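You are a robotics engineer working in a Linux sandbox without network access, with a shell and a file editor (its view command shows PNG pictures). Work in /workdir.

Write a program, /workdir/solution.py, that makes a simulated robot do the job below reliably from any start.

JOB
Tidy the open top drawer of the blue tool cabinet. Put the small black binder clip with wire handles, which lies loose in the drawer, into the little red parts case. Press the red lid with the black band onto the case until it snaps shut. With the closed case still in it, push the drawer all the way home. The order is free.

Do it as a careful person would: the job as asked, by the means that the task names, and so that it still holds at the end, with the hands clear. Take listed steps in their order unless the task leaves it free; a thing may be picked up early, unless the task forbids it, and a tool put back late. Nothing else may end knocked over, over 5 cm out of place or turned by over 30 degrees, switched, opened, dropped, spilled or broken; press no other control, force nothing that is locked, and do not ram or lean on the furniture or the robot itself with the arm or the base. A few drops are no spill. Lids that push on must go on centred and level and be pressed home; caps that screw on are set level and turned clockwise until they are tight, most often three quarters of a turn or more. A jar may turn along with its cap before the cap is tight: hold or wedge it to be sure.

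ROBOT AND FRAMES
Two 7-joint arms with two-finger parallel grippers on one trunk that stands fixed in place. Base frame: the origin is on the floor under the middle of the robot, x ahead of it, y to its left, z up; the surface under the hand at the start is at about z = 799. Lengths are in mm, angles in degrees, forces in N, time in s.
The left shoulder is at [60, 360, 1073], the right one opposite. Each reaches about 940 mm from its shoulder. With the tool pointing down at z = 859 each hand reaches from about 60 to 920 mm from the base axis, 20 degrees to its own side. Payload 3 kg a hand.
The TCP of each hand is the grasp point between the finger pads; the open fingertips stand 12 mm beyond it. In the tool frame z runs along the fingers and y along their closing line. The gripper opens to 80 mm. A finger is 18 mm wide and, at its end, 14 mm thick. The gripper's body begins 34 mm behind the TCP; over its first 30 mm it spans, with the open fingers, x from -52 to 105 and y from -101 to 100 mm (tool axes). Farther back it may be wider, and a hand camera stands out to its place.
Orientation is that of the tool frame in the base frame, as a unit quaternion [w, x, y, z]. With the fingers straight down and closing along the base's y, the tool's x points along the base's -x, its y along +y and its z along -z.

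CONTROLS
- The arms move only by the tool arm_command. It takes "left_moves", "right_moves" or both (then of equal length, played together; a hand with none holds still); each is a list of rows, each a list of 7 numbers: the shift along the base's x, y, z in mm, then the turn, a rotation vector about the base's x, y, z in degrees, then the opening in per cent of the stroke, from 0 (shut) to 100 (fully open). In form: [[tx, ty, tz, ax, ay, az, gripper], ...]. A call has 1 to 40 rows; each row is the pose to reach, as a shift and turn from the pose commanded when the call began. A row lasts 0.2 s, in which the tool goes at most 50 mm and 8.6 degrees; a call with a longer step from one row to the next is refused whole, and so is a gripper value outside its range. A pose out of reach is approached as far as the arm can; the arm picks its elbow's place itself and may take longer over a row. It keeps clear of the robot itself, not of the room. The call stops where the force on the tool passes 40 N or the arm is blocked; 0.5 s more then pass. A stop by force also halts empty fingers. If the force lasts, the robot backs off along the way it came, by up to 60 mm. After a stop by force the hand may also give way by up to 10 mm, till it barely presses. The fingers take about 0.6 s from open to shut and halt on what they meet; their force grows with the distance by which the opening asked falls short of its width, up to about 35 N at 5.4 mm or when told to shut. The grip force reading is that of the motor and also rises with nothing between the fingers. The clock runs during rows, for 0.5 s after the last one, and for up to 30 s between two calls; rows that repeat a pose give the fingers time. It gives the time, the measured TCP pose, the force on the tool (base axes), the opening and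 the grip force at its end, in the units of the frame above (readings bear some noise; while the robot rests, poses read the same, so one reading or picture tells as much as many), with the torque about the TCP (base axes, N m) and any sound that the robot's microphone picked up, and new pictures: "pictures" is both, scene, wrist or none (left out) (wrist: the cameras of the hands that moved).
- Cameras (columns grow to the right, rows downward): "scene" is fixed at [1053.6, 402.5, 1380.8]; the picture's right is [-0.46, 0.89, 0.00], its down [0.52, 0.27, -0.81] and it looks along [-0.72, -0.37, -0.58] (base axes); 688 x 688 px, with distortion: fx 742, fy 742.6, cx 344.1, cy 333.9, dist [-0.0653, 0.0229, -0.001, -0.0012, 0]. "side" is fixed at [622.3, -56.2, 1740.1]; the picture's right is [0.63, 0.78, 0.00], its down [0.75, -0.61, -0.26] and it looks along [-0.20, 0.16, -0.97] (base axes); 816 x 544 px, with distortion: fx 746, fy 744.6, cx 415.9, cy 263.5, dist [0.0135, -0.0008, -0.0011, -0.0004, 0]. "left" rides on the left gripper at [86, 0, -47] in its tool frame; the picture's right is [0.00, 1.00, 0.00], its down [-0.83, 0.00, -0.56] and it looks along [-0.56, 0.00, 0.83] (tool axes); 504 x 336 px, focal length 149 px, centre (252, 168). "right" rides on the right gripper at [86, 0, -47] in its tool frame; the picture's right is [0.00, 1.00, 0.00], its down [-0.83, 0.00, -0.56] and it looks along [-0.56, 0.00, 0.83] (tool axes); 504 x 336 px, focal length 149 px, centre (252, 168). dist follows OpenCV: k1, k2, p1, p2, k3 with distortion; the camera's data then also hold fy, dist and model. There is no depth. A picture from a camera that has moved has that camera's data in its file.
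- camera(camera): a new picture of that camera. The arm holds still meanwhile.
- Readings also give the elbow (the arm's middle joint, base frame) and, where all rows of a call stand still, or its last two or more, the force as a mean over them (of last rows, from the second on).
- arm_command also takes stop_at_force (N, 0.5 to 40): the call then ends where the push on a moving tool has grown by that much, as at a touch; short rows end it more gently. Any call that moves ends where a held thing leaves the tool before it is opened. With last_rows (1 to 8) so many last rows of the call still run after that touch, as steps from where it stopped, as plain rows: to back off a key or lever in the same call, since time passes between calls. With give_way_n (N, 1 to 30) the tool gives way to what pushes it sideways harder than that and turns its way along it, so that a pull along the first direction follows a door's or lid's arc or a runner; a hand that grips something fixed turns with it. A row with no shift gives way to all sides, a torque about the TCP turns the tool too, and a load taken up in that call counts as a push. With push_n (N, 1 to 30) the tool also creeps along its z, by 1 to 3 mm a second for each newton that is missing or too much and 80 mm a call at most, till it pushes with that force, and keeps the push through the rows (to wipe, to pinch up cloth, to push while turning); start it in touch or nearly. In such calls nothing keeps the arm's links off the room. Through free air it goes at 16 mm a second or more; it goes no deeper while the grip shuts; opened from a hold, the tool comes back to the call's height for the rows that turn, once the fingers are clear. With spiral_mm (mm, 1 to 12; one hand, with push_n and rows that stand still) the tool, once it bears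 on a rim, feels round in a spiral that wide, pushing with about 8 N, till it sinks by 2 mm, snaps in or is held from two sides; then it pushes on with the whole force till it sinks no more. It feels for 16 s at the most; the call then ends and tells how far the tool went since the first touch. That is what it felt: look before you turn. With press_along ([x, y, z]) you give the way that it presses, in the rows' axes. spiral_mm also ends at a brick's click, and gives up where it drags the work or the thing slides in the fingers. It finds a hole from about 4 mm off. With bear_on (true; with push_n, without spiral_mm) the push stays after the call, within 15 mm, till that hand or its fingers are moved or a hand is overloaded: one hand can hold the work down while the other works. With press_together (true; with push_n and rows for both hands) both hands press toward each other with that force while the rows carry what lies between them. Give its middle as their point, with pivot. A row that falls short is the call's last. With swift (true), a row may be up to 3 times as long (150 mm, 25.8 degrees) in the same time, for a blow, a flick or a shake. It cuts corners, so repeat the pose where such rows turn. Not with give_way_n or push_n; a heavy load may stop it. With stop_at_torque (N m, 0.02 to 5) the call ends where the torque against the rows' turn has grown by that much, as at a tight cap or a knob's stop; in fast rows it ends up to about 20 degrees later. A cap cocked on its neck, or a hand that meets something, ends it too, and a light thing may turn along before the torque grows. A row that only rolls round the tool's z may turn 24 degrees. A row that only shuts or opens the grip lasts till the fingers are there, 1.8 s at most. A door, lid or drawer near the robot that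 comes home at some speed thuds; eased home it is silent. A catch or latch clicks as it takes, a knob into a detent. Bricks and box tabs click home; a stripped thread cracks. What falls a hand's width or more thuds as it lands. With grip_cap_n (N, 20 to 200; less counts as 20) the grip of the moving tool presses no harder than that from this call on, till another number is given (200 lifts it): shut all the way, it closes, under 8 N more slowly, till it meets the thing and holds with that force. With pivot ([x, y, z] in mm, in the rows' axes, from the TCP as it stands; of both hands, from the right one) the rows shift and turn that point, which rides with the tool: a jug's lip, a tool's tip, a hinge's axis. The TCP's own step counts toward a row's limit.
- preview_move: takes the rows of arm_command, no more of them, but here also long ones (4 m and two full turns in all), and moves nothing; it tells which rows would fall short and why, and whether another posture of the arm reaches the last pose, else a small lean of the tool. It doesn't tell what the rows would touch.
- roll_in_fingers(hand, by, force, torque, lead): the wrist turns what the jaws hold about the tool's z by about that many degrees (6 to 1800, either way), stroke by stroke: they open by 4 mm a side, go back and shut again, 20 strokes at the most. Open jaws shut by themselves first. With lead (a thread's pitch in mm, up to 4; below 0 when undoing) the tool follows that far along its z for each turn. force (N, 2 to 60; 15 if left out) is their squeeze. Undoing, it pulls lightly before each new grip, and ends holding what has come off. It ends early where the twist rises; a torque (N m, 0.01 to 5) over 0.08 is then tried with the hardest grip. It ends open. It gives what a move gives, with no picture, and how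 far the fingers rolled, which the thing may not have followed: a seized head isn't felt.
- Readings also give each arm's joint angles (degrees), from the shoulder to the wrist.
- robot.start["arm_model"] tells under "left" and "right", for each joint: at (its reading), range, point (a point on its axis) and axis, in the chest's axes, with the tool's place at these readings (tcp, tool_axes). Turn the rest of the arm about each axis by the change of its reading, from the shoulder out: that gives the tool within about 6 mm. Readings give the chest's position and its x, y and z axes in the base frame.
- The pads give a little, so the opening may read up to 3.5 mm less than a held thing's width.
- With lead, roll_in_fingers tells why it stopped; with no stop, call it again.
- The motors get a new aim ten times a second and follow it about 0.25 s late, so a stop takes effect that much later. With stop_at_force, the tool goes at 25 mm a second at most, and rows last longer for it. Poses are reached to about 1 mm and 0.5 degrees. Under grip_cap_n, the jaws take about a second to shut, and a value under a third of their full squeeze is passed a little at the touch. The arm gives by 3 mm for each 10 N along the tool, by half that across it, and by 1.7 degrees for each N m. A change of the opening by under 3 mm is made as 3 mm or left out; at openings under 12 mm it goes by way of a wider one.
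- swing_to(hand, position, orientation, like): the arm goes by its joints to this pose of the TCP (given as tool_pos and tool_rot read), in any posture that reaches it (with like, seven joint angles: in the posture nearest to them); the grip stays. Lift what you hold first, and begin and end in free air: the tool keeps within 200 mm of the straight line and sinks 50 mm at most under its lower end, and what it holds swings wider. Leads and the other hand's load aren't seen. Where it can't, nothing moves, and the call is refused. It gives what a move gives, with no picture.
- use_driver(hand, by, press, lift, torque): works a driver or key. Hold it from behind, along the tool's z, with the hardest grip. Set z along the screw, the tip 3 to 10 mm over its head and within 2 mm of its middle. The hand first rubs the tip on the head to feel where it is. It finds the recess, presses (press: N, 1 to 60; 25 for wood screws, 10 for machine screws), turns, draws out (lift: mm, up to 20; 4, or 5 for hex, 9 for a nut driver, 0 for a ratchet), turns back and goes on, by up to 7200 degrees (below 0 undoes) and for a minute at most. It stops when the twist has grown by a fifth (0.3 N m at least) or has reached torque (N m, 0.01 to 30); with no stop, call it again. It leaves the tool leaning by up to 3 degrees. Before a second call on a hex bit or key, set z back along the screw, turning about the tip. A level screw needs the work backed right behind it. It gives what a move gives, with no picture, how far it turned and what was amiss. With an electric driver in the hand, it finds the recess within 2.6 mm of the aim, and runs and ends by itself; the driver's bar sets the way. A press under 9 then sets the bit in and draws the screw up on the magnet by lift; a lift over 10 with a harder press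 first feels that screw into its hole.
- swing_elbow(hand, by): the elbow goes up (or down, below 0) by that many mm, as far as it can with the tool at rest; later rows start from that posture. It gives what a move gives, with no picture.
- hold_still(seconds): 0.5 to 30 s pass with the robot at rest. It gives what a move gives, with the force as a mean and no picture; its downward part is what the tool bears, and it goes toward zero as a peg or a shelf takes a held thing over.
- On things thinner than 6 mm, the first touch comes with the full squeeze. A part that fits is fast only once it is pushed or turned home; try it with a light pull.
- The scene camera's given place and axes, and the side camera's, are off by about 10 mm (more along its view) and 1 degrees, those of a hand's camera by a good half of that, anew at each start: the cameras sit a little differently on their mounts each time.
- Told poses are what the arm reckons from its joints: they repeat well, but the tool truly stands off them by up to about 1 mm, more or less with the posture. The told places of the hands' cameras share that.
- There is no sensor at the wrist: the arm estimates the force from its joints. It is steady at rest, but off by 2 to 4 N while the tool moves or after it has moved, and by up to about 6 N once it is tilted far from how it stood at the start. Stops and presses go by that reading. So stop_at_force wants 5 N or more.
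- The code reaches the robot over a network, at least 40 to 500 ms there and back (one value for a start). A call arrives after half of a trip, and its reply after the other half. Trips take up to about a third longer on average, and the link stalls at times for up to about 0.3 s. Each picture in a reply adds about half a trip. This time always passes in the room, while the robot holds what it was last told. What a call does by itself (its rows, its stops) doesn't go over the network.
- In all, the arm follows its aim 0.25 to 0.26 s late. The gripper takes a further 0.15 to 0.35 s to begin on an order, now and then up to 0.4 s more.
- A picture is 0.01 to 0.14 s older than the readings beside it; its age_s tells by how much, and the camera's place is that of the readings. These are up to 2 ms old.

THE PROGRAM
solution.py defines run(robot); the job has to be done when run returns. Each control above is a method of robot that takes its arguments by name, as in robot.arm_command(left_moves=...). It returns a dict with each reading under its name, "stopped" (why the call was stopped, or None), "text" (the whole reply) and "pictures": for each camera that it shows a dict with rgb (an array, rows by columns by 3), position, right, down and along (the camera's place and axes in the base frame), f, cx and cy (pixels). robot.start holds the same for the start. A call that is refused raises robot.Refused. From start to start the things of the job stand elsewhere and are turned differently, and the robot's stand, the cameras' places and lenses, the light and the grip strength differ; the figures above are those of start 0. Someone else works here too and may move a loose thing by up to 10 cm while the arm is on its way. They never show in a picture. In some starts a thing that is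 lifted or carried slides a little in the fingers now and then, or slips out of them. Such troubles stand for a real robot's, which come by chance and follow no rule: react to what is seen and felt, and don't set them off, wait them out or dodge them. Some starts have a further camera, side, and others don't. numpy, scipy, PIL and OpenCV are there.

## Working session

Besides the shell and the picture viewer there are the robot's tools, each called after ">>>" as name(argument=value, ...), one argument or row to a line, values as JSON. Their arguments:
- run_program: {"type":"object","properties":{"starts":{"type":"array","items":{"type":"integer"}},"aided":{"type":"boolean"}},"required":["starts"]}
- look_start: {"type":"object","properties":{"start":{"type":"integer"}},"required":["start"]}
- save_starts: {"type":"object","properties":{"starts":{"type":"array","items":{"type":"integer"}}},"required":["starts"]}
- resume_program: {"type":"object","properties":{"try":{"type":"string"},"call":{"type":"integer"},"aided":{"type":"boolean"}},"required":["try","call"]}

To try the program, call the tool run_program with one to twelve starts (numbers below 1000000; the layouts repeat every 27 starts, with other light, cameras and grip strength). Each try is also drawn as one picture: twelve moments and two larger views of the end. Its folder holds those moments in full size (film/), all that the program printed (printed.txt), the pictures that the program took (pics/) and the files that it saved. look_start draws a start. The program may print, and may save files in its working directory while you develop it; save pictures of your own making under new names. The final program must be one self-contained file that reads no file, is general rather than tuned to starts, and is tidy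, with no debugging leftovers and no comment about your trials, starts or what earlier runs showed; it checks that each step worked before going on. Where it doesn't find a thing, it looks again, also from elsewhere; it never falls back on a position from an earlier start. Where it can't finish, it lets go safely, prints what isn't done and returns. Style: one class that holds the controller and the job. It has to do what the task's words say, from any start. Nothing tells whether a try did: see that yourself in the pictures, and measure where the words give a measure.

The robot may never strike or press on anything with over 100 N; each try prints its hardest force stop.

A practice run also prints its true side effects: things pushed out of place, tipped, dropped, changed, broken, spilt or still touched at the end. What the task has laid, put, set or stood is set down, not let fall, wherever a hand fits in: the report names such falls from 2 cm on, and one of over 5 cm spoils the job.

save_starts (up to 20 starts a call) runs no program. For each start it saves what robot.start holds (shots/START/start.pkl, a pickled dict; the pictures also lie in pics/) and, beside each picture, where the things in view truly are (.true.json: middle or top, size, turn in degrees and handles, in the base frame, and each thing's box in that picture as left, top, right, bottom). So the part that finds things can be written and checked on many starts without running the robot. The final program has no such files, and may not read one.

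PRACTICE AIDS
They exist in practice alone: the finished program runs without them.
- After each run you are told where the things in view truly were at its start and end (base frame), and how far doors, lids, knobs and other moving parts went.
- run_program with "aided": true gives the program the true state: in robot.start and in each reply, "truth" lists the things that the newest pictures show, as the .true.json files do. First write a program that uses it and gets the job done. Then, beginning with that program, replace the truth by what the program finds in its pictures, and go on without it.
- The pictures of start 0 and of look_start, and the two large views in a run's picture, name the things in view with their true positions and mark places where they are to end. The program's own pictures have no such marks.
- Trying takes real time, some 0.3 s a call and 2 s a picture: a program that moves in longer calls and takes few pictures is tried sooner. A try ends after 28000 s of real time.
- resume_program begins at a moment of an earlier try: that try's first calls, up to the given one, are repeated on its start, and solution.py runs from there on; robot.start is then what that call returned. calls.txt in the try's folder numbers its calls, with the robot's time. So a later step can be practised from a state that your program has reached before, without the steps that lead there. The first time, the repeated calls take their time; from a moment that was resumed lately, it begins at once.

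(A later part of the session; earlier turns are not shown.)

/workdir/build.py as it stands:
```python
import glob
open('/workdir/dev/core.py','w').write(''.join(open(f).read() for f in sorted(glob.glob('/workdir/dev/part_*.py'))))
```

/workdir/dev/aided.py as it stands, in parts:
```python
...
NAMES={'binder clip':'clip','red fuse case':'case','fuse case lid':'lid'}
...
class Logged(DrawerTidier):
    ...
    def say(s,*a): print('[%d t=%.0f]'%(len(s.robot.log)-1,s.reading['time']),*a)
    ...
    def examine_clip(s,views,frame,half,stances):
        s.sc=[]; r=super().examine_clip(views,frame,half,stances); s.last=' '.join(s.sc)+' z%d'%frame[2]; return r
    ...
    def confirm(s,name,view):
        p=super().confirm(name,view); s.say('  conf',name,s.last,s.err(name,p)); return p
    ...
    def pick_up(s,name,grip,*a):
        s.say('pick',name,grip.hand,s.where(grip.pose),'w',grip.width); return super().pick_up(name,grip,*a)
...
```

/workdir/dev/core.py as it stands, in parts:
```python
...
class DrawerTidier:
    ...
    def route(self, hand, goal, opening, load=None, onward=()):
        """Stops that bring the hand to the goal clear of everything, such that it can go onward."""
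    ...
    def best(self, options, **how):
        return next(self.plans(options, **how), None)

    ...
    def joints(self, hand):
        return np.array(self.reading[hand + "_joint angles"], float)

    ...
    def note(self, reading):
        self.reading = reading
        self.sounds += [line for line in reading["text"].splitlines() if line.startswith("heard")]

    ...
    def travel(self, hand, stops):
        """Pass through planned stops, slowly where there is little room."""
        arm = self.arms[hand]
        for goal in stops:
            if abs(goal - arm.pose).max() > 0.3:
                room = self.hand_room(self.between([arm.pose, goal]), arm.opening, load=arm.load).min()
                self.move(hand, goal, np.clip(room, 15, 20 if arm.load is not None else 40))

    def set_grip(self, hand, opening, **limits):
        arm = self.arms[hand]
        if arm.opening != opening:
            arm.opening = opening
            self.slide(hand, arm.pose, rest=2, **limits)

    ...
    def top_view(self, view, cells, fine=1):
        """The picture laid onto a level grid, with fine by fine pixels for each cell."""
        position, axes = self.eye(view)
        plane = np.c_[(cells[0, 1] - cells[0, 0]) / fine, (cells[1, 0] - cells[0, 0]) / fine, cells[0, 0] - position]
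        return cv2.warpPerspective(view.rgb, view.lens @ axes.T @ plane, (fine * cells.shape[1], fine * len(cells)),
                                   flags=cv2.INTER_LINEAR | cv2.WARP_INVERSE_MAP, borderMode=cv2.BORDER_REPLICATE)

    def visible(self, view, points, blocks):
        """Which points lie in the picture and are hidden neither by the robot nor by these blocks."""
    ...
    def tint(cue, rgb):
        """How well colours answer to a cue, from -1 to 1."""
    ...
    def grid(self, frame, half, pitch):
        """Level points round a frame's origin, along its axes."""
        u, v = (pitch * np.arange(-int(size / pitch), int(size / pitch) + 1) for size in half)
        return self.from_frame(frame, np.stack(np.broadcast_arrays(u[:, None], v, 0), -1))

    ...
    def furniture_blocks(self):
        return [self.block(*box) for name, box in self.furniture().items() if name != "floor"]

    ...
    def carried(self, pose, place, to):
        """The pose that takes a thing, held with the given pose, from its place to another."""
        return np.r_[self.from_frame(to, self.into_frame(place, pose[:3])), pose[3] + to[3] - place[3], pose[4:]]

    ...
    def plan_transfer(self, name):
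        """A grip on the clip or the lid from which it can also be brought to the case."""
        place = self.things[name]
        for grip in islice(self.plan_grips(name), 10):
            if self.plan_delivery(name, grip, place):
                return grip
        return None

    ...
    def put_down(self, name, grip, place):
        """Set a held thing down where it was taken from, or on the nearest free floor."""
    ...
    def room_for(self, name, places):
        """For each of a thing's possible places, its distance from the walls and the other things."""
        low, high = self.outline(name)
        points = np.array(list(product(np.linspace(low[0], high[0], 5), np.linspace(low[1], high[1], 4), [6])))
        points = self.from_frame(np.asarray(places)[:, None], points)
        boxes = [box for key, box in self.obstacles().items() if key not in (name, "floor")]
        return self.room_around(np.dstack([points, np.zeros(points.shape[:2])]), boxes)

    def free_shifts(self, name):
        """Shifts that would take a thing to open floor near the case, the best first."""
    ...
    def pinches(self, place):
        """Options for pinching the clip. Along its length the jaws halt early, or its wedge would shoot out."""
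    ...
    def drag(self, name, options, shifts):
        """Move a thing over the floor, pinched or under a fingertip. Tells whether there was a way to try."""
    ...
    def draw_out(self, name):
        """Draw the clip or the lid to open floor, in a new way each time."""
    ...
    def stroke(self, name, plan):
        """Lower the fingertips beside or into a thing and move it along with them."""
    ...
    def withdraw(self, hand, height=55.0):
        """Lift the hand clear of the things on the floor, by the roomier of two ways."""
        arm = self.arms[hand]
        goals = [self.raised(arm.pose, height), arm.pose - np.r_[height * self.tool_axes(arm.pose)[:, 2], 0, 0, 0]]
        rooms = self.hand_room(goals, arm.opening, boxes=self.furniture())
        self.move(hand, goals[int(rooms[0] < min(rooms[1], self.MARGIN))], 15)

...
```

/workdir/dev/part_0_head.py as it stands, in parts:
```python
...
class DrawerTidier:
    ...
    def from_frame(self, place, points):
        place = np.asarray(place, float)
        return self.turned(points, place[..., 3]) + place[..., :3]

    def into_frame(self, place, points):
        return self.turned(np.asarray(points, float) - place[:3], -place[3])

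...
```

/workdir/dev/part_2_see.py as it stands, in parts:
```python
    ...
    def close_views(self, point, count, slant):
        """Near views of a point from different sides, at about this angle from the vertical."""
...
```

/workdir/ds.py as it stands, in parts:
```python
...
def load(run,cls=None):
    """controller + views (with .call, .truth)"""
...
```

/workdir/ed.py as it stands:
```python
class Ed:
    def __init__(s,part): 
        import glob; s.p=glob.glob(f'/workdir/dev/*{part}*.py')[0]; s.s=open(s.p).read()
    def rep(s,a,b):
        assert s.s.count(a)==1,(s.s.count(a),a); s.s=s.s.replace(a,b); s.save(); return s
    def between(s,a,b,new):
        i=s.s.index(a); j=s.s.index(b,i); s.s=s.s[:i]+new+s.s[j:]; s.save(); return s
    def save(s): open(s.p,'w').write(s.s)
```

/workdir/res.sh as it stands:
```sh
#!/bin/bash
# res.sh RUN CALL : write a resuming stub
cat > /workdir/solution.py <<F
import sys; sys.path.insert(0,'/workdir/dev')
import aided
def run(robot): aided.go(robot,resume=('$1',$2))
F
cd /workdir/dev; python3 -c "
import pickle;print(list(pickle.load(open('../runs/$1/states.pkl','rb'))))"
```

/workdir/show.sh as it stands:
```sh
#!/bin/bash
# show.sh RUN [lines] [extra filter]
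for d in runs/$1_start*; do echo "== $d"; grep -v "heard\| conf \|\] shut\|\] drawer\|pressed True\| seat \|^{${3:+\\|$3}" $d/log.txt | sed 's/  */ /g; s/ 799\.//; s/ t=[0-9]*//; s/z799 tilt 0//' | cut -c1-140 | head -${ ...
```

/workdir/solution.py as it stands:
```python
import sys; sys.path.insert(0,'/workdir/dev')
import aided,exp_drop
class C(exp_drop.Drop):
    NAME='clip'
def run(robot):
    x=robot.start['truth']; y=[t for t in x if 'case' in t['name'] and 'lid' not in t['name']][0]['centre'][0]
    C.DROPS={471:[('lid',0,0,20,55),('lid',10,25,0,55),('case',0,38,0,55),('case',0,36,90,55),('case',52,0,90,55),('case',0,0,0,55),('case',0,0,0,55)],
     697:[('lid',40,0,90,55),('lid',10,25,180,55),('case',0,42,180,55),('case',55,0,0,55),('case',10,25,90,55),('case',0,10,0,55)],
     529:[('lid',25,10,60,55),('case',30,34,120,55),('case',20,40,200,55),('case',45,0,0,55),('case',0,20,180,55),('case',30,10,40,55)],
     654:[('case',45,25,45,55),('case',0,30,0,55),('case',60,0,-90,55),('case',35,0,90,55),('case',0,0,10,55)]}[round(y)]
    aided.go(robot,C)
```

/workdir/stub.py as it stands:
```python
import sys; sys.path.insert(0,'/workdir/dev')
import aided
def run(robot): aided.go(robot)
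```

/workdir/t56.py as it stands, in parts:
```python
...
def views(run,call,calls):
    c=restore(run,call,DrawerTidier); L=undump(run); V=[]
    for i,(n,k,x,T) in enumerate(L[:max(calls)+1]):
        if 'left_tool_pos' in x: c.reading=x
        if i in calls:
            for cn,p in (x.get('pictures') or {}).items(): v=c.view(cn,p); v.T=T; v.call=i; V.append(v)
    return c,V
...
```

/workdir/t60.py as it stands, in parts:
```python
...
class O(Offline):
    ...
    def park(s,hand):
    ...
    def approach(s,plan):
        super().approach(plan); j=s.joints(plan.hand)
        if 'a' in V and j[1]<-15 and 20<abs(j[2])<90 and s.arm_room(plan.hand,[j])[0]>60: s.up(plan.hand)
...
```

```bash
cd /workdir; cat > e3.py <<'E'
from ed import Ed
r=Ed('1_robot')
r.rep('''        low, high = np.minimum(low, joints - 1), np.maximum(high, joints + 1)
''','''        slack = np.array([0, 1, 0, 1, 1, 1, 1])
        low, high = np.minimum(low, joints - slack), np.maximum(high, joints + slack)
''')
r.between('    def park(','    def approach(','''    def park(self, hand):
        """Take the hand out of the way, to its own side of the robot, and leave its elbow high."""
        side = self.SIDE[hand]
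        if self.arms[hand].parked:
            return
        for (x, y, z), turn in product(self.PARKING, (0, -60, 60)):
            goal = np.array([x, side * y, z, side * 30 - 20 + turn, 0, 0], float)
            stops = self.route(hand, goal, self.arms[hand].opening)
            if stops is not None:
                self.travel(hand, stops)
                if abs(self.joints(hand)[2]) > 20:
                    self.note(self.robot.swing_elbow(hand=hand, by=200))
                self.arms[hand].parked = True
                return
        raise RuntimeError(f"no clear way to park the {hand} hand")

''')
Ed('0_head').rep('''    LEANS = (''','''    PARKING = ((270, 540, 1130), (200, 620, 1130), (330, 450, 1130), (300, 520, 1270))  # for the left hand
    LEANS = (''')
s=Ed('2_see')
s.rep('''        if score > self.SURE[name]:
            self.things[name] = place
''','''        if score > self.SURE[name] and abs(self.into_frame(self.drawer, place[:3])[1]) < self.HALF_WIDTH:
            self.things[name] = place
''')
s.rep('''            seen = score > max(0.14, 0.65 * rival)
''','''            seen = score > max(0.14, 0.65 * rival) or self.stance != "lying"  # upright, one view shows too little
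''')
s.between('        inside = self.things["case"] + (0, 0, 3, 0)','        self.done["clip"] = self.stance','''        views = self.close_views(self.things["case"][:3] + (0, 0, 23), 2, 12)
        case = self.confirm("case", views[-1]) if views else self.things["case"]
        mouth = self.grid(case + (0, 0, self.RIM, 0), (38, 18), 1.0)
        grey = [(self.tint("grey", cv2.GaussianBlur(self.top_view(view, mouth), (0, 0), 1)) > 0)
                & self.visible(view, mouth, self.furniture_blocks()) for view in views]
        if not any(cells.sum() > 35 for cells in grey):
            return False
        _, place = self.examine_clip(views, case + (0, 0, 3, 0), (30, 10), self.STANCES)
''')
j=Ed('3_job')
j.rep('''            spots = ([((0, 0, 41), 90, 14, 40, 0)] if self.stance == "standing" else
                     [((0, self.CLIP_BODY_Y, 3), 90 + skew, 32, 58, abs(skew)) for skew in (0, -15, 15)])
''','''            spot, width = self.CLIP_GRIPS[self.stance]
            spots = [(spot, 90 + skew, width, width + 26, abs(skew)) for skew in (0, -15, 15)]
''')
Ed('0_head').rep('''"side": (0, 90)}
''','''"side": (0, 90)}
    # For each of them, where the fingertips take the clip and how wide it is there.
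    CLIP_GRIPS = {"lying": ((0, CLIP_BODY_Y, 3), 32), "standing": ((0, 0, 41), 14), "side": ((0, CLIP_BODY_Y, 12), 15)}
''')
j.rep('''    def put_down(self, name, grip, place):
        """Set a held thing down where it was taken from, or on the nearest free floor."""''','''    def put_down(self, name, grip, place, room=4):
        """Set a held thing down where it was taken from, or on the nearest floor with this much room."""''')
j.rep('free = self.room_for(name, places) > 4\n','free = self.room_for(name, places) > room\n')
j.rep('self.pick_up("clip", grip, 55))\n        self.jammed','self.pick_up("clip", grip, 55), room=55)\n        self.jammed')
j.rep('''            if np.linalg.norm((self.things["case"] - place)[:2]) > 170:
''','''            if np.linalg.norm((self.things["case"] - place)[:2]) > 170:
                del self.things[name]
''')
j.rep('''        """Tip over a clip that has come to stand on its spine or on its side."""''','''        """Tip over a clip that stands on its spine or on its side; where it is cramped, draw it out first."""''')
j.rep('((0, -15, 22), 0)','((0, -15, 26), 0)')
j.rep('''            self.draw_out("clip")
        else:
            self.stroke("clip", plan)
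''','''            self.draw_out("clip")
        elif plan.cost < 45 or not self.drag("clip", self.pinches(place), self.free_shifts("clip")):
            self.stroke("clip", plan)
''')
j.rep('''self.plan_transfer("clip") if self.stance == "lying" else None''','''None if self.stance == "standing" else self.plan_transfer("clip")''')
j.rep('''        """Put down whatever is still held, and lift the hands clear of the loose things."""''','''        """Put down whatever is still held, lift the hands clear of the loose things and unwind the shoulders."""''')
j.rep('''                self.withdraw(hand, self.FLOOR + 70 - arm.pose[2])
''','''                self.withdraw(hand, self.FLOOR + 70 - arm.pose[2])
            if abs(self.joints(hand)[[0, 2]]).max() > 110:
                with suppress(RuntimeError):
                    self.park(hand)
''')
E
python3 e3.py && python3 build.py
cat > dev/exp_drop.py <<'E'
from aided import *
class Drop(Logged):
    """lets the held thing fall at given places near the case, then leaves the recovery to the controller"""
    NAME='lid'; DROPS=[]
    def bring_to_case(s,name,grip,place):
        if name!=s.NAME or not s.DROPS: return super().bring_to_case(name,grip,place)
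        ref,x,y,yaw,h=s.DROPS.pop(0); case=s.things[ref]; opts=[]
        for sx,flip in product((1,-1),(0,180)):
            to=np.r_[s.from_frame(case,(sx*x,sx*y,h)),case[3]+yaw+flip]
            u,v,_=s.into_frame(s.drawer,to[:3])
            opts.append(SimpleNamespace(pose=s.carried(grip.pose,place,to),opening=grip.opening,cost=abs(u-150)/2+abs(v)/4))
        plan=s.best(opts,hands=(grip.hand,),load=s.arms[grip.hand].load)
        if plan is None: print('no drop plan'); return s.bring_to_case(name,grip,place)
        s.approach(plan); s.set_grip(grip.hand,grip.opening); s.note(s.robot.hold_still(seconds=1)); s.arms[grip.hand].load=None
        s.robot.camera(camera=grip.hand)
        t=s.robot.T[[k for k,v in NAMES.items() if v==name][0]]
        s.say('=== DROP',ref,x,y,yaw,h,'->',s.into_frame(case,t['centre'])[:2],t['foot_top_z'],'tilt',t['tilt'])
        raise RuntimeError('dropped %d'%len(s.DROPS))
E
python3 - <<'E'
import pickle,sys
sys.path.insert(0,'dev')
for r in ('30','33','39','46'): print(r,sorted(pickle.load(open(f'runs/032_start{r}/states.pkl','rb'))))
E
bash res.sh 032_start30 156
```

```text
30 [0, 52, 78, 103, 129, 156, 171, 185, 204, 236, 259, 294, 317]
33 [0, 49, 77, 108, 137, 160, 176, 213, 312, 320, 336]
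39 [0, 61, 81, 110, 121, 135, 149, 163, 187, 206, 230]
46 [0, 53, 77, 107, 141, 164, 186, 214, 246, 271, 298, 304, 421, 443]
[0, 52, 78, 103, 129, 156, 171, 185, 204, 236, 259, 294, 317]
```

>>> resume_program(
  try="032_start30",
  call=156,
  aided=true,
)

```text
start 30: the program ran to its end; ended at 513 s after 126 calls; force stops 0; side effects: none; picture: runs/033_start30/film.png
truly, at the start (base frame, mm): binder clip middle [451.0, 55.0, 807.0], turned -51.0 degrees; red fuse case middle [529.0, 86.0, 819.0], turned 90.0 degrees; top tool cabinet drawer middle [501.0, 50.0, 841.0], slid to 330.0 (shut 0.0, open 375.0); lab oven heat dial middle [699.0, -110.0, 1032.0], turned to -0.0 degrees (shut 0.0, open 270.0); lab oven door middle [716.0, 47.0, 1315.0], turned to 0.0 degrees (shut 0.0, open 110.0); fuse case lid middle [530.0, -100.0, 806.0], turned 90.0 degrees
truly, at the end (base frame, mm): red fuse case middle [860.0, 86.0, 819.0], turned 91.0 degrees; top tool cabinet drawer middle [831.0, 50.0, 841.0], slid to 0.0 (shut 0.0, open 375.0); lab oven heat dial middle [699.0, -110.0, 1032.0], turned to -0.0 degrees (shut 0.0, open 270.0); fuse case lid middle [860.0, 86.0, 846.0], turned 91.0 degrees; second tool cabinet drawer middle [831.0, 50.0, 694.0], slid to 0.0 (shut 0.0, open 375.0); lab oven door middle [716.0, 47.0, 1315.0], turned to 0.0 degrees (shut 0.0, open 110.0); third tool cabinet drawer middle [831.0, 50.0, 547.0], slid to 0.0 (shut 0.0, open 375.0)
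truly, parts that move: top tool cabinet drawer slides from 0 (shut) to 375 (open) mm: 330 at the start, 0 to 330 on the way, 0 at the end; lab oven heat dial turns from 0 (shut) to 270 (open) degrees: -0 at the start, -0 to -0 on the way, -0 at the end; lab oven door turns from 0 (shut) to 110 (open) degrees: 0 at the start, 0 to 0 on the way, 0 at the end; second tool cabinet drawer slides from 0 (shut) to 375 (open) mm: 0 at the start, 0 to 0 on the way, 0 at the end; third tool cabinet drawer slides from 0 (shut) to 375 (open) mm: 0 at the start, 0 to 0 on the way, 0 at the end
The job is done. | setbacks 3 leant 0 cpu 20 s
```

```bash
cd /workdir; bash show.sh 033 40
```

```text
== runs/033_start30
[4] in case False lying 0.96 [799.0, 831.0]
[13] found clip [172.6 96.6 56. ] side 0.17 0.38 0.48 z799 err [ -2 -4 109] z799 tilt 90
[13] pick clip left [187.5 86.5 823. -34. 0. 0. ] w 15
[15] DOUBT lid ['0.48', '0.51', '0.54'] err [ -5 -13 0] 
Setback: the lid is no longer where it was
[20] found lid [ 137.4 -136.2 90.4] 0.91 err [0 0 1] 
[20] pick clip left [187.5 86.5 823. -34. 0. 0. ] w 15
[37] in case True standing 0.11 0.34 0.30 z802 [803.0, 835.0]
[37] pick clip left [ 118. 122.5 855. -175.3 0. 0. ] w 14
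Setback: the clip was not gripped properly
[49] SWEEP 1 None
[53] SWEEP -1 None
[57] in case True standing 0.14 0.27 0.26 z802 [803.0, 835.0]
[57] pick clip left [118.2 124.6 855. 179.3 0. 0. ] w 14
Setback: the clip was not gripped properly
[69] SWEEP 1 None
[73] SWEEP -1 None
[77] in case True side 0.13 0.19 0.28 z802 [803.0, 835.0]
[77] pick lid left [ 137.4 -136.2 814. -89.6 0. 0. ] w 52
[99] found lid [116. 116.6 90.6] 0.87 err [0 0 0] z839 tilt 0
[99] pick case left [116. 116.6 833. -89.4 0. 0. ] w 50
[106] set down [122.3 35.4 833. -89.5 0. 0. ]
[115] found case [122. 35.7 90.8] 0.88 err [0 0 0] 
The job is done.
```

```bash
cd /workdir; cat > e4.py <<'E'
from ed import Ed
s=Ed('2_see')
s.between('        _, place = self.examine_clip(views, case + (0, 0, 3, 0)','        if not self.done["clip"]:','''        low, _ = self.examine_clip(views, case + (0, 0, 3, 0), (30, 10), ["lying", "side"])
        upright, place = self.examine_clip(views, case + (0, 0, 3, 0), (30, 10), ["standing"])
        self.done["clip"] = bool(upright < low + 0.08)
''')
j=Ed('3_job')
j.rep('''            if early == 2:
                self.jammed, self.done["clip"] = True, False
                raise RuntimeError("something sticks out of the case")
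        raise RuntimeError("the lid does not snap on")
''','''            if early == 2:
                break
        self.jammed, self.done["clip"] = True, False
        raise RuntimeError("the lid does not snap on; the clip may be in its way")
''')
a=Ed('aided')
a.rep("s.say('in case',r,s.stance,s.last","s.say('in case',r,'done' if s.done['clip'] else '',s.last")
a.rep("s.sc=[]; r=super().examine_clip(views,frame,half,stances)","s.sc=[] if list(stances)!=['standing'] else s.sc; r=super().examine_clip(views,frame,half,stances)")
E
python3 e4.py; python3 build.py; bash res.sh 032_start39 110
```

```text
[0, 61, 81, 110, 121, 135, 149, 163, 187, 206, 230]
```

>>> resume_program(
  try="032_start39",
  call=110,
  aided=true,
)

```text
start 39: the program ran to its end; ended at 414 s after 112 calls; force stops 0; side effects: none; picture: runs/034_start39/film.png
truly, at the start (base frame, mm): binder clip middle [558.0, 136.0, 807.0], turned -43.0 degrees; red fuse case middle [654.0, 45.0, 819.0], turned -15.0 degrees; top tool cabinet drawer middle [566.0, 70.0, 841.0], slid to 330.0 (shut 0.0, open 375.0); lab oven heat dial middle [593.0, -183.0, 1032.0], turned to -0.0 degrees (shut 0.0, open 270.0); fuse case lid middle [481.0, -57.0, 806.0], turned 45.0 degrees; lab oven door middle [716.0, -85.0, 1315.0], turned to 0.0 degrees (shut 0.0, open 110.0)
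truly, at the end (base frame, mm): red fuse case middle [897.0, -198.0, 819.0], turned -15.0 degrees; top tool cabinet drawer middle [800.0, -163.0, 841.0], slid to 0.0 (shut 0.0, open 375.0); lab oven heat dial middle [593.0, -183.0, 1032.0], turned to -0.0 degrees (shut 0.0, open 270.0); second tool cabinet drawer middle [800.0, -163.0, 694.0], slid to 0.0 (shut 0.0, open 375.0); fuse case lid middle [897.0, -198.0, 846.0], turned 165.0 degrees; lab oven door middle [716.0, -85.0, 1315.0], turned to 0.0 degrees (shut 0.0, open 110.0); third tool cabinet drawer middle [800.0, -163.0, 547.0], slid to 0.0 (shut 0.0, open 375.0)
truly, parts that move: top tool cabinet drawer slides from 0 (shut) to 375 (open) mm: 330 at the start, -0 to 330 on the way, 0 at the end; lab oven heat dial turns from 0 (shut) to 270 (open) degrees: -0 at the start, -0 to -0 on the way, -0 at the end; lab oven door turns from 0 (shut) to 110 (open) degrees: 0 at the start, 0 to 0 on the way, 0 at the end; second tool cabinet drawer slides from 0 (shut) to 375 (open) mm: 0 at the start, 0 to 0 on the way, 0 at the end; third tool cabinet drawer slides from 0 (shut) to 375 (open) mm: 0 at the start, 0 to 0 on the way, 0 at the end
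The job is done. | setbacks 0 leant 0 cpu 25 s
```

```bash
cd /workdir; bash show.sh 034 40; bash res.sh 032_start46 298
```

```text
== runs/034_start39
[10] in case True 0.20 0.14 0.37 z802 [801.0, 855.0]
[10] pick clip left [186.8 47.9 855. -66. 0. 0. ] w 14
[17] set down [156.8 137.9 852. -66. 0. 0. ]
[26] in case False 1.03 [797.0, 851.0]
[36] found clip [158.4 134.8 22. ] standing 0.33 0.54 0.29 z799 err [ -2 -6 180] z797 tilt 97
[36] drag clip [158.4 134.8 22. ] left [170.4 105.1 851. 90. 0. 0. ] open 0.0 by [-23.2 57.5 0. ]
[48] in case False 1.03 [786.0, 816.0]
[58] found clip [144.4 180.7 16. ] lying 0.63 0.22 0.12 z799 err [ 0 0 -179] z786 tilt 166
[58] pick clip left [149.3 163.4 814. -74. 0. 0. ] w 32
[75] in case True done 0.39 0.07 0.13 z802 [790.0, 820.0]
[75] pick lid left [ 131. -149.8 814. -90.2 0. 0. ] w 52
[101] found lid [185.3 44.3 29.7] 0.88 err [ 0 -1 0] z839 tilt 0
The job is done.
[0, 53, 77, 107, 141, 164, 186, 214, 246, 271, 298, 304, 421, 443]
```

>>> resume_program(
  try="032_start46",
  call=298,
  aided=true,
)

```text
start 46: the program ran to its end; ended at 788 s after 59 calls; force stops 0; side effects: none; picture: runs/035_start46/film.png
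truly, at the start (base frame, mm): binder clip middle [472.0, 9.0, 807.0], turned 131.0 degrees; red fuse case middle [697.0, -8.0, 819.0], turned 122.0 degrees; top tool cabinet drawer middle [566.0, -1.0, 841.0], slid to 330.0 (shut 0.0, open 375.0); lab oven heat dial middle [593.0, -254.0, 1032.0], turned to -0.0 degrees (shut 0.0, open 270.0); lab oven door middle [716.0, -155.0, 1315.0], turned to 0.0 degrees (shut 0.0, open 110.0); fuse case lid middle [481.0, -127.0, 806.0], turned 45.0 degrees
truly, at the end (base frame, mm): red fuse case middle [945.0, -245.0, 819.0], turned 127.0 degrees; top tool cabinet drawer middle [800.0, -234.0, 841.0], slid to 0.0 (shut 0.0, open 375.0); lab oven heat dial middle [593.0, -254.0, 1032.0], turned to -0.0 degrees (shut 0.0, open 270.0); second tool cabinet drawer middle [800.0, -234.0, 694.0], slid to 0.0 (shut 0.0, open 375.0); fuse case lid middle [945.0, -245.0, 846.0], turned 128.0 degrees; lab oven door middle [716.0, -155.0, 1315.0], turned to 0.0 degrees (shut 0.0, open 110.0); third tool cabinet drawer middle [800.0, -234.0, 547.0], slid to 0.0 (shut 0.0, open 375.0)
truly, parts that move: top tool cabinet drawer slides from 0 (shut) to 375 (open) mm: 330 at the start, -0 to 330 on the way, 0 at the end; lab oven heat dial turns from 0 (shut) to 270 (open) degrees: -0 at the start, -0 to -0 on the way, -0 at the end; lab oven door turns from 0 (shut) to 110 (open) degrees: 0 at the start, 0 to 0 on the way, 0 at the end; second tool cabinet drawer slides from 0 (shut) to 375 (open) mm: 0 at the start, 0 to 0 on the way, 0 at the end; third tool cabinet drawer slides from 0 (shut) to 375 (open) mm: 0 at the start, 0 to 0 on the way, 0 at the end
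The job is done. | setbacks 1 leant 0 cpu 7 s
```

```bash
cd /workdir; bash show.sh 035 40
```

```text
== runs/035_start46
[4] in case True 0.15 0.09 0.34 z802 [801.0, 852.0]
[4] pick clip left [ 202.7 71.9 857.4 -113.7 20. 0. ] w 14
Setback: the clip was not gripped properly
[16] SWEEP 1 None
[20] SWEEP -1 None
[24] in case True done 0.09 0.25 0.23 z802 [803.0, 835.0]
[24] pick lid left [ 131.4 -149.7 814. -89.9 0. 0. ] w 52
[48] found lid [212.3 94.9 172.9] 0.92 err [0 0 0] z839 tilt 0
The job is done.
```

```bash
cd /workdir; python3 build.py; grep -c "" dev/core.py; grep -n "upright < low\|swing_elbow\|CLIP_GRIPS\|def fish_out" dev/core.py
rm -rf dev_bak3; cp -r dev dev_bak3; cp stub.py solution.py; ls runs | awk -F'_start' '{print $2}' | sort -n | uniq | tr '\n' ' '
```

```text
1771
73:    CLIP_GRIPS = {"lying": ((0, CLIP_BODY_Y, 3), 32), "standing": ((0, 0, 41), 14), "side": ((0, CLIP_BODY_Y, 12), 15)}
473:                    self.note(self.robot.swing_elbow(hand=hand, by=200))
1031:        self.done["clip"] = bool(upright < low + 0.08)
1102:            spot, width = self.CLIP_GRIPS[self.stance]
1420:    def fish_out(self):
0 1 2 3 4 5 6 7 8 9 10 11 12 13 14 15 16 17 18 19 27 28 29 30 31 32 33 34 35 37 38 39 40 41 43 44 45 46 54 57 59 61 62 
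```

>>> run_program(
  starts=[81,82,83,84,85,86,87,88,89,90,91,92],
  aided=true,
)

```text
start 81: the program ran to its end; ended at 259 s after 132 calls; force stops 0; side effects: none; picture: runs/036_start81/film.png
truly, at the start (base frame, mm): binder clip middle [525.0, 198.0, 807.0], turned -166.0 degrees; red fuse case middle [736.0, 120.0, 819.0], turned -170.0 degrees; top tool cabinet drawer middle [531.0, 105.0, 841.0], slid to 330.0 (shut 0.0, open 375.0); lab oven heat dial middle [558.0, -148.0, 1032.0], turned to 0.0 degrees (shut 0.0, open 270.0); lab oven door middle [681.0, -49.0, 1315.0], turned to 0.0 degrees (shut 0.0, open 110.0); fuse case lid middle [445.0, -21.0, 806.0], turned 45.0 degrees
truly, at the end (base frame, mm): red fuse case middle [969.0, -114.0, 819.0], turned -170.0 degrees; top tool cabinet drawer middle [764.0, -128.0, 841.0], slid to 0.0 (shut 0.0, open 375.0); lab oven heat dial middle [558.0, -148.0, 1032.0], turned to 0.0 degrees (shut 0.0, open 270.0); second tool cabinet drawer middle [764.0, -128.0, 694.0], slid to 0.0 (shut 0.0, open 375.0); fuse case lid middle [969.0, -114.0, 846.0], turned 9.0 degrees; lab oven door middle [681.0, -49.0, 1315.0], turned to 0.0 degrees (shut 0.0, open 110.0); third tool cabinet drawer middle [764.0, -128.0, 547.0], slid to 0.0 (shut 0.0, open 375.0)
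truly, parts that move: top tool cabinet drawer slides from 0 (shut) to 375 (open) mm: 330 at the start, -0 to 369.6 on the way, 0 at the end; lab oven heat dial turns from 0 (shut) to 270 (open) degrees: 0 at the start, 0 to 0 on the way, 0 at the end; lab oven door turns from 0 (shut) to 110 (open) degrees: 0 at the start, 0 to 0 on the way, 0 at the end; second tool cabinet drawer slides from 0 (shut) to 375 (open) mm: 0 at the start, 0 to 0 on the way, 0 at the end; third tool cabinet drawer slides from 0 (shut) to 375 (open) mm: 0 at the start, 0 to 0 on the way, 0 at the end
The job is done. | setbacks 0 leant 0 cpu 32 s

start 82: the program ran to its end; ended at 336 s after 169 calls; force stops 0; side effects: none; picture: runs/036_start82/film.png
truly, at the start (base frame, mm): binder clip middle [626.0, 161.0, 807.0], turned 132.0 degrees; red fuse case middle [537.0, -120.0, 819.0], turned -138.0 degrees; top tool cabinet drawer middle [531.0, 35.0, 841.0], slid to 330.0 (shut 0.0, open 375.0); lab oven heat dial middle [558.0, -218.0, 1032.0], turned to -0.0 degrees (shut 0.0, open 270.0); lab oven door middle [681.0, -120.0, 1315.0], turned to 0.0 degrees (shut 0.0, open 110.0); fuse case lid middle [445.0, -92.0, 806.0], turned 45.0 degrees
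truly, at the end (base frame, mm): red fuse case middle [766.0, -346.0, 819.0], turned -146.0 degrees; top tool cabinet drawer middle [764.0, -199.0, 841.0], slid to 0.0 (shut 0.0, open 375.0); lab oven heat dial middle [558.0, -218.0, 1032.0], turned to -0.0 degrees (shut 0.0, open 270.0); second tool cabinet drawer middle [764.0, -199.0, 694.0], slid to 0.0 (shut 0.0, open 375.0); fuse case lid middle [766.0, -346.0, 846.0], turned -146.0 degrees; lab oven door middle [681.0, -120.0, 1315.0], turned to 0.0 degrees (shut 0.0, open 110.0); third tool cabinet drawer middle [764.0, -199.0, 547.0], slid to 0.0 (shut 0.0, open 375.0)
truly, parts that move: top tool cabinet drawer slides from 0 (shut) to 375 (open) mm: 330 at the start, -0 to 330 on the way, 0 at the end; lab oven heat dial turns from 0 (shut) to 270 (open) degrees: -0 at the start, -0 to -0 on the way, -0 at the end; lab oven door turns from 0 (shut) to 110 (open) degrees: 0 at the start, 0 to 0 on the way, 0 at the end; second tool cabinet drawer slides from 0 (shut) to 375 (open) mm: 0 at the start, 0 to 0 on the way, 0 at the end; third tool cabinet drawer slides from 0 (shut) to 375 (open) mm: 0 at the start, 0 to 0 on the way, 0 at the end
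The job is done. | setbacks 1 leant 0 cpu 43 s

start 83: the program ran to its end; ended at 211 s after 116 calls; force stops 0; side effects: none; picture: runs/036_start83/film.png
truly, at the start (base frame, mm): binder clip middle [448.0, -38.0, 807.0], turned -40.0 degrees; red fuse case middle [605.0, 55.0, 819.0], turned 124.0 degrees; top tool cabinet drawer middle [451.0, -100.0, 841.0], slid to 330.0 (shut 0.0, open 375.0); lab oven heat dial middle [649.0, -260.0, 1032.0], turned to -0.0 degrees (shut 0.0, open 270.0); lab oven door middle [666.0, -103.0, 1315.0], turned to 0.0 degrees (shut 0.0, open 110.0); fuse case lid middle [480.0, -250.0, 806.0], turned 90.0 degrees
truly, at the end (base frame, mm): binder clip middle [946.0, 54.0, 811.0], turned 35.0 degrees; red fuse case middle [944.0, 55.0, 819.0], turned 124.0 degrees; top tool cabinet drawer middle [781.0, -100.0, 841.0], slid to 0.0 (shut 0.0, open 375.0); lab oven heat dial middle [649.0, -260.0, 1032.0], turned to -0.0 degrees (shut 0.0, open 270.0); second tool cabinet drawer middle [781.0, -100.0, 694.0], slid to 0.0 (shut 0.0, open 375.0); fuse case lid middle [944.0, 55.0, 846.0], turned -56.0 degrees; lab oven door middle [666.0, -103.0, 1315.0], turned to 0.0 degrees (shut 0.0, open 110.0); third tool cabinet drawer middle [781.0, -100.0, 547.0], slid to 0.0 (shut 0.0, open 375.0)
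truly, parts that move: top tool cabinet drawer slides from 0 (shut) to 375 (open) mm: 330 at the start, 0 to 368.9 on the way, 0 at the end; lab oven heat dial turns from 0 (shut) to 270 (open) degrees: -0 at the start, -0 to -0 on the way, -0 at the end; lab oven door turns from 0 (shut) to 110 (open) degrees: 0 at the start, 0 to 0 on the way, 0 at the end; second tool cabinet drawer slides from 0 (shut) to 375 (open) mm: 0 at the start, 0 to 0 on the way, 0 at the end; third tool cabinet drawer slides from 0 (shut) to 375 (open) mm: 0 at the start, 0 to 0 on the way, 0 at the end
The job is done. | setbacks 1 leant 0 cpu 22 s

start 84: the program ran to its end; ended at 279 s after 138 calls; force stops 0; side effects: none; picture: runs/036_start84/film.png
truly, at the start (base frame, mm): binder clip middle [451.0, 55.0, 807.0], turned -51.0 degrees; red fuse case middle [529.0, 86.0, 819.0], turned 90.0 degrees; top tool cabinet drawer middle [501.0, 50.0, 841.0], slid to 330.0 (shut 0.0, open 375.0); lab oven heat dial middle [699.0, -110.0, 1032.0], turned to -0.0 degrees (shut 0.0, open 270.0); lab oven door middle [716.0, 47.0, 1315.0], turned to 0.0 degrees (shut 0.0, open 110.0); fuse case lid middle [530.0, -100.0, 806.0], turned 90.0 degrees
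truly, at the end (base frame, mm): red fuse case middle [867.0, 86.0, 819.0], turned 90.0 degrees; top tool cabinet drawer middle [831.0, 50.0, 841.0], slid to 0.0 (shut 0.0, open 375.0); lab oven heat dial middle [699.0, -110.0, 1032.0], turned to -0.0 degrees (shut 0.0, open 270.0); fuse case lid middle [867.0, 86.0, 846.0], turned 90.0 degrees; second tool cabinet drawer middle [831.0, 50.0, 694.0], slid to 0.0 (shut 0.0, open 375.0); lab oven door middle [716.0, 47.0, 1315.0], turned to 0.0 degrees (shut 0.0, open 110.0); third tool cabinet drawer middle [831.0, 50.0, 547.0], slid to 0.0 (shut 0.0, open 375.0)
truly, parts that move: top tool cabinet drawer slides from 0 (shut) to 375 (open) mm: 330 at the start, 0 to 330 on the way, 0 at the end; lab oven heat dial turns from 0 (shut) to 270 (open) degrees: -0 at the start, -0 to -0 on the way, -0 at the end; lab oven door turns from 0 (shut) to 110 (open) degrees: 0 at the start, 0 to 0 on the way, 0 at the end; second tool cabinet drawer slides from 0 (shut) to 375 (open) mm: 0 at the start, 0 to 0 on the way, 0 at the end; third tool cabinet drawer slides from 0 (shut) to 375 (open) mm: 0 at the start, 0 to 0 on the way, 0 at the end
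The job is done. | setbacks 1 leant 0 cpu 34 s

start 85: the program ran to its end; ended at 247 s after 131 calls; force stops 0; side effects: none; picture: runs/036_start85/film.png
truly, at the start (base frame, mm): binder clip middle [367.0, 166.0, 807.0], turned 21.0 degrees; red fuse case middle [536.0, -74.0, 819.0], turned -10.0 degrees; top tool cabinet drawer middle [401.0, 50.0, 841.0], slid to 330.0 (shut 0.0, open 375.0); lab oven door middle [616.0, 47.0, 1315.0], turned to 0.0 degrees (shut 0.0, open 110.0); lab oven heat dial middle [599.0, -110.0, 1032.0], turned to -0.0 degrees (shut 0.0, open 270.0)
truly, at the end (base frame, mm): red fuse case middle [867.0, -75.0, 819.0], turned -9.0 degrees; top tool cabinet drawer middle [731.0, 50.0, 841.0], slid to 0.0 (shut 0.0, open 375.0); lab oven heat dial middle [599.0, -110.0, 1032.0], turned to -0.0 degrees (shut 0.0, open 270.0); second tool cabinet drawer middle [731.0, 50.0, 694.0], slid to 0.0 (shut 0.0, open 375.0); fuse case lid middle [867.0, -75.0, 846.0], turned -10.0 degrees; lab oven door middle [616.0, 47.0, 1315.0], turned to 0.0 degrees (shut 0.0, open 110.0); third tool cabinet drawer middle [731.0, 50.0, 547.0], slid to 0.0 (shut 0.0, open 375.0)
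truly, parts that move: top tool cabinet drawer slides from 0 (shut) to 375 (open) mm: 330 at the start, 0 to 370 on the way, 0 at the end; lab oven door turns from 0 (shut) to 110 (open) degrees: 0 at the start, 0 to 0 on the way, 0 at the end; lab oven heat dial turns from 0 (shut) to 270 (open) degrees: -0 at the start, -0 to -0 on the way, -0 at the end; second tool cabinet drawer slides from 0 (shut) to 375 (open) mm: 0 at the start, 0 to 0 on the way, 0 at the end; third tool cabinet drawer slides from 0 (shut) to 375 (open) mm: 0 at the start, 0 to 0 on the way, 0 at the end
The job is done. | setbacks 0 leant 0 cpu 31 s

start 86: the program ran to its end; ended at 290 s after 152 calls; force stops 0; side effects: none; picture: runs/036_start86/film.png
truly, at the start (base frame, mm): binder clip middle [437.0, 177.0, 807.0], turned -160.0 degrees; red fuse case middle [643.0, -163.0, 819.0], turned -108.0 degrees; top tool cabinet drawer middle [501.0, 50.0, 841.0], slid to 330.0 (shut 0.0, open 375.0); lab oven heat dial middle [699.0, -110.0, 1032.0], turned to 0.0 degrees (shut 0.0, open 270.0); lab oven door middle [716.0, 47.0, 1315.0], turned to 0.0 degrees (shut 0.0, open 110.0); fuse case lid middle [530.0, -100.0, 806.0], turned 90.0 degrees
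truly, at the end (base frame, mm): binder clip middle [954.0, -165.0, 811.0], turned 163.0 degrees; red fuse case middle [953.0, -166.0, 819.0], turned -108.0 degrees; top tool cabinet drawer middle [831.0, 50.0, 841.0], slid to 0.0 (shut 0.0, open 375.0); lab oven heat dial middle [699.0, -110.0, 1032.0], turned to 0.0 degrees (shut 0.0, open 270.0); second tool cabinet drawer middle [831.0, 50.0, 694.0], slid to 0.0 (shut 0.0, open 375.0); lab oven door middle [716.0, 47.0, 1315.0], turned to 0.0 degrees (shut 0.0, open 110.0); fuse case lid middle [953.0, -166.0, 846.0], turned -107.0 degrees; third tool cabinet drawer middle [831.0, 50.0, 547.0], slid to 0.0 (shut 0.0, open 375.0)
truly, parts that move: top tool cabinet drawer slides from 0 (shut) to 375 (open) mm: 330 at the start, 0 to 369.5 on the way, 0 at the end; lab oven heat dial turns from 0 (shut) to 270 (open) degrees: 0 at the start, 0 to 0 on the way, 0 at the end; lab oven door turns from 0 (shut) to 110 (open) degrees: 0 at the start, 0 to 0 on the way, 0 at the end; second tool cabinet drawer slides from 0 (shut) to 375 (open) mm: 0 at the start, 0 to 0 on the way, 0 at the end; third tool cabinet drawer slides from 0 (shut) to 375 (open) mm: 0 at the start, 0 to 0 on the way, 0 at the end
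The job is done. | setbacks 0 leant 0 cpu 40 s

start 87: the program ran to its end; ended at 280 s after 134 calls; force stops 0; side effects: none; picture: runs/036_start87/film.png
truly, at the start (base frame, mm): binder clip middle [593.0, 95.0, 807.0], turned -133.0 degrees; red fuse case middle [471.0, 88.0, 819.0], turned 35.0 degrees; top tool cabinet drawer middle [531.0, 36.0, 841.0], slid to 330.0 (shut 0.0, open 375.0); lab oven door middle [686.0, 186.0, 1315.0], turned to 0.0 degrees (shut 0.0, open 110.0); lab oven heat dial middle [784.0, 63.0, 1032.0], turned to 0.0 degrees (shut 0.0, open 270.0); fuse case lid middle [658.0, -49.0, 806.0], turned 135.0 degrees
truly, at the end (base frame, mm): red fuse case middle [711.0, 325.0, 819.0], turned 36.0 degrees; top tool cabinet drawer middle [764.0, 269.0, 841.0], slid to 0.0 (shut 0.0, open 375.0); lab oven heat dial middle [784.0, 63.0, 1032.0], turned to 0.0 degrees (shut 0.0, open 270.0); fuse case lid middle [711.0, 325.0, 846.0], turned 35.0 degrees; second tool cabinet drawer middle [764.0, 269.0, 694.0], slid to 0.0 (shut 0.0, open 375.0); lab oven door middle [686.0, 186.0, 1315.0], turned to 0.0 degrees (shut 0.0, open 110.0); third tool cabinet drawer middle [764.0, 269.0, 547.0], slid to 0.0 (shut 0.0, open 375.0)
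truly, parts that move: top tool cabinet drawer slides from 0 (shut) to 375 (open) mm: 330 at the start, 0 to 330 on the way, 0 at the end; lab oven door turns from 0 (shut) to 110 (open) degrees: 0 at the start, 0 to 0 on the way, 0 at the end; lab oven heat dial turns from 0 (shut) to 270 (open) degrees: 0 at the start, 0 to 0 on the way, 0 at the end; second tool cabinet drawer slides from 0 (shut) to 375 (open) mm: 0 at the start, 0 to 0 on the way, 0 at the end; third tool cabinet drawer slides from 0 (shut) to 375 (open) mm: 0 at the start, 0 to 0 on the way, 0 at the end
The job is done. | setbacks 1 leant 0 cpu 36 s

start 88: the program ran to its end; ended at 317 s after 120 calls; force stops 0; side effects: none; picture: runs/036_start88/film.png
truly, at the start (base frame, mm): binder clip middle [368.0, 100.0, 807.0], turned 89.0 degrees; red fuse case middle [544.0, 211.0, 819.0], turned 105.0 degrees; top tool cabinet drawer middle [602.0, -35.0, 841.0], slid to 330.0 (shut 0.0, open 375.0); lab oven heat dial middle [855.0, -8.0, 1032.0], turned to -0.0 degrees (shut 0.0, open 270.0); fuse case lid middle [728.0, -120.0, 806.0], turned 135.0 degrees; lab oven door middle [756.0, 115.0, 1315.0], turned to 0.0 degrees (shut 0.0, open 110.0)
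truly, at the end (base frame, mm): binder clip middle [331.0, 72.0, 807.0], turned 89.0 degrees; red fuse case middle [517.0, 183.0, 819.0], turned 105.0 degrees; top tool cabinet drawer middle [574.0, -63.0, 841.0], slid to 369.5 (shut 0.0, open 375.0)
truly, parts that move: top tool cabinet drawer slides from 0 (shut) to 375 (open) mm: 330 at the start, 330 to 369.6 on the way, 369.5 at the end; lab oven heat dial turns from 0 (shut) to 270 (open) degrees: -0 at the start, -0 to -0 on the way, -0 at the end; lab oven door turns from 0 (shut) to 110 (open) degrees: 0 at the start, 0 to 0 on the way, 0 at the end; second tool cabinet drawer slides from 0 (shut) to 375 (open) mm: 0 at the start, 0 to 0 on the way, 0 at the end
Not done: putting the clip into the case, snapping the lid shut, leaving the shut case in its place, pushing the drawer home | setbacks 5 leant 0 cpu 115 s

start 89: the program ran to its end; ended at 278 s after 130 calls; force stops 0; side effects: none; picture: runs/036_start89/film.png
truly, at the start (base frame, mm): binder clip middle [657.0, 65.0, 807.0], turned 111.0 degrees; red fuse case middle [548.0, 142.0, 819.0], turned -147.0 degrees; top tool cabinet drawer middle [551.0, -100.0, 841.0], slid to 330.0 (shut 0.0, open 375.0); lab oven heat dial middle [749.0, -260.0, 1032.0], turned to -0.0 degrees (shut 0.0, open 270.0); lab oven door middle [766.0, -103.0, 1315.0], turned to 0.0 degrees (shut 0.0, open 110.0); fuse case lid middle [580.0, -250.0, 806.0], turned 90.0 degrees
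truly, at the end (base frame, mm): top tool cabinet drawer middle [881.0, -100.0, 841.0], slid to 0.0 (shut 0.0, open 375.0); lab oven heat dial middle [749.0, -260.0, 1032.0], turned to -0.0 degrees (shut 0.0, open 270.0); second tool cabinet drawer middle [881.0, -100.0, 694.0], slid to 0.0 (shut 0.0, open 375.0); fuse case lid middle [890.0, 118.0, 846.0], turned -139.0 degrees; lab oven door middle [766.0, -103.0, 1315.0], turned to 0.0 degrees (shut 0.0, open 110.0); third tool cabinet drawer middle [881.0, -100.0, 547.0], slid to 0.0 (shut 0.0, open 375.0)
truly, parts that move: top tool cabinet drawer slides from 0 (shut) to 375 (open) mm: 330 at the start, 0 to 330 on the way, 0 at the end; lab oven heat dial turns from 0 (shut) to 270 (open) degrees: -0 at the start, -0 to -0 on the way, -0 at the end; lab oven door turns from 0 (shut) to 110 (open) degrees: 0 at the start, 0 to 0 on the way, 0 at the end; second tool cabinet drawer slides from 0 (shut) to 375 (open) mm: 0 at the start, 0 to 0 on the way, 0 at the end; third tool cabinet drawer slides from 0 (shut) to 375 (open) mm: 0 at the start, 0 to 0 on the way, 0 at the end
The job is done. | setbacks 0 leant 0 cpu 25 s

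start 90: the program ran to its end; ended at 223 s after 125 calls; force stops 0; side effects: none; picture: runs/036_start90/film.png
truly, at the start (base frame, mm): binder clip middle [716.0, 92.0, 807.0], turned 170.0 degrees; red fuse case middle [665.0, 291.0, 819.0], turned -84.0 degrees; top tool cabinet drawer middle [531.0, 105.0, 841.0], slid to 330.0 (shut 0.0, open 375.0); lab oven heat dial middle [558.0, -148.0, 1032.0], turned to -0.0 degrees (shut 0.0, open 270.0); fuse case lid middle [445.0, -21.0, 806.0], turned 45.0 degrees; lab oven door middle [681.0, -49.0, 1315.0], turned to 0.0 degrees (shut 0.0, open 110.0)
truly, at the end (base frame, mm): red fuse case middle [907.0, 49.0, 819.0], turned -83.0 degrees; top tool cabinet drawer middle [764.0, -128.0, 841.0], slid to 0.0 (shut 0.0, open 375.0); fuse case lid middle [907.0, 49.0, 846.0], turned 96.0 degrees; lab oven heat dial middle [558.0, -148.0, 1032.0], turned to -0.0 degrees (shut 0.0, open 270.0); second tool cabinet drawer middle [764.0, -128.0, 694.0], slid to 0.0 (shut 0.0, open 375.0); lab oven door middle [681.0, -49.0, 1315.0], turned to 0.0 degrees (shut 0.0, open 110.0); third tool cabinet drawer middle [764.0, -128.0, 547.0], slid to 0.0 (shut 0.0, open 375.0)
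truly, parts that move: top tool cabinet drawer slides from 0 (shut) to 375 (open) mm: 330 at the start, 0 to 330 on the way, 0 at the end; lab oven heat dial turns from 0 (shut) to 270 (open) degrees: -0 at the start, -0 to -0 on the way, -0 at the end; lab oven door turns from 0 (shut) to 110 (open) degrees: 0 at the start, 0 to 0 on the way, 0 at the end; second tool cabinet drawer slides from 0 (shut) to 375 (open) mm: 0 at the start, 0 to 0 on the way, 0 at the end; third tool cabinet drawer slides from 0 (shut) to 375 (open) mm: 0 at the start, 0 to 0 on the way, 0 at the end
The job is done. | setbacks 0 leant 0 cpu 27 s

start 91: the program ran to its end; ended at 207 s after 100 calls; force stops 0; side effects: none; picture: runs/036_start91/film.png
truly, at the start (base frame, mm): binder clip middle [563.0, 136.0, 807.0], turned -147.0 degrees; red fuse case middle [517.0, -62.0, 819.0], turned -129.0 degrees; top tool cabinet drawer middle [401.0, -50.0, 841.0], slid to 330.0 (shut 0.0, open 375.0); lab oven heat dial middle [599.0, -210.0, 1032.0], turned to -0.0 degrees (shut 0.0, open 270.0); lab oven door middle [616.0, -53.0, 1315.0], turned to 0.0 degrees (shut 0.0, open 110.0); fuse case lid middle [430.0, -200.0, 806.0], turned 90.0 degrees
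truly, at the end (base frame, mm): red fuse case middle [847.0, -62.0, 819.0], turned -129.0 degrees; top tool cabinet drawer middle [731.0, -50.0, 841.0], slid to -0.0 (shut 0.0, open 375.0); lab oven heat dial middle [599.0, -210.0, 1032.0], turned to -0.0 degrees (shut 0.0, open 270.0); second tool cabinet drawer middle [731.0, -50.0, 694.0], slid to 0.0 (shut 0.0, open 375.0); fuse case lid middle [847.0, -62.0, 846.0], turned 51.0 degrees; lab oven door middle [616.0, -53.0, 1315.0], turned to 0.0 degrees (shut 0.0, open 110.0); third tool cabinet drawer middle [731.0, -50.0, 547.0], slid to 0.0 (shut 0.0, open 375.0)
truly, parts that move: top tool cabinet drawer slides from 0 (shut) to 375 (open) mm: 330 at the start, -0 to 369.9 on the way, -0 at the end; lab oven heat dial turns from 0 (shut) to 270 (open) degrees: -0 at the start, -0 to -0 on the way, -0 at the end; lab oven door turns from 0 (shut) to 110 (open) degrees: 0 at the start, 0 to 0 on the way, 0 at the end; second tool cabinet drawer slides from 0 (shut) to 375 (open) mm: 0 at the start, 0 to 0 on the way, 0 at the end; third tool cabinet drawer slides from 0 (shut) to 375 (open) mm: 0 at the start, 0 to 0 on the way, 0 at the end
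The job is done. | setbacks 0 leant 0 cpu 20 s

start 92: the program ran to its end; ended at 192 s after 105 calls; force stops 0; side effects: none; picture: runs/036_start92/film.png
truly, at the start (base frame, mm): binder clip middle [806.0, 110.0, 807.0], turned 128.0 degrees; red fuse case middle [686.0, 35.0, 819.0], turned -48.0 degrees; top tool cabinet drawer middle [602.0, 35.0, 841.0], slid to 330.0 (shut 0.0, open 375.0); lab oven heat dial middle [629.0, -219.0, 1032.0], turned to 0.0 degrees (shut 0.0, open 270.0); lab oven door middle [752.0, -120.0, 1315.0], turned to 0.0 degrees (shut 0.0, open 110.0); fuse case lid middle [516.0, -92.0, 806.0], turned 45.0 degrees
truly, at the end (base frame, mm): red fuse case middle [936.0, -208.0, 819.0], turned -48.0 degrees; top tool cabinet drawer middle [835.0, -199.0, 841.0], slid to 0.0 (shut 0.0, open 375.0); lab oven heat dial middle [629.0, -219.0, 1032.0], turned to 0.0 degrees (shut 0.0, open 270.0); fuse case lid middle [936.0, -208.0, 846.0], turned 132.0 degrees; second tool cabinet drawer middle [835.0, -199.0, 694.0], slid to 0.0 (shut 0.0, open 375.0); lab oven door middle [752.0, -120.0, 1315.0], turned to 0.0 degrees (shut 0.0, open 110.0); third tool cabinet drawer middle [835.0, -199.0, 547.0], slid to 0.0 (shut 0.0, open 375.0)
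truly, parts that move: top tool cabinet drawer slides from 0 (shut) to 375 (open) mm: 330 at the start, -0 to 330 on the way, 0 at the end; lab oven heat dial turns from 0 (shut) to 270 (open) degrees: 0 at the start, 0 to 0 on the way, 0 at the end; lab oven door turns from 0 (shut) to 110 (open) degrees: 0 at the start, 0 to 0 on the way, 0 at the end; second tool cabinet drawer slides from 0 (shut) to 375 (open) mm: 0 at the start, 0 to 0 on the way, 0 at the end; third tool cabinet drawer slides from 0 (shut) to 375 (open) mm: 0 at the start, 0 to 0 on the way, 0 at the end
The job is done. | setbacks 1 leant 0 cpu 23 s
```

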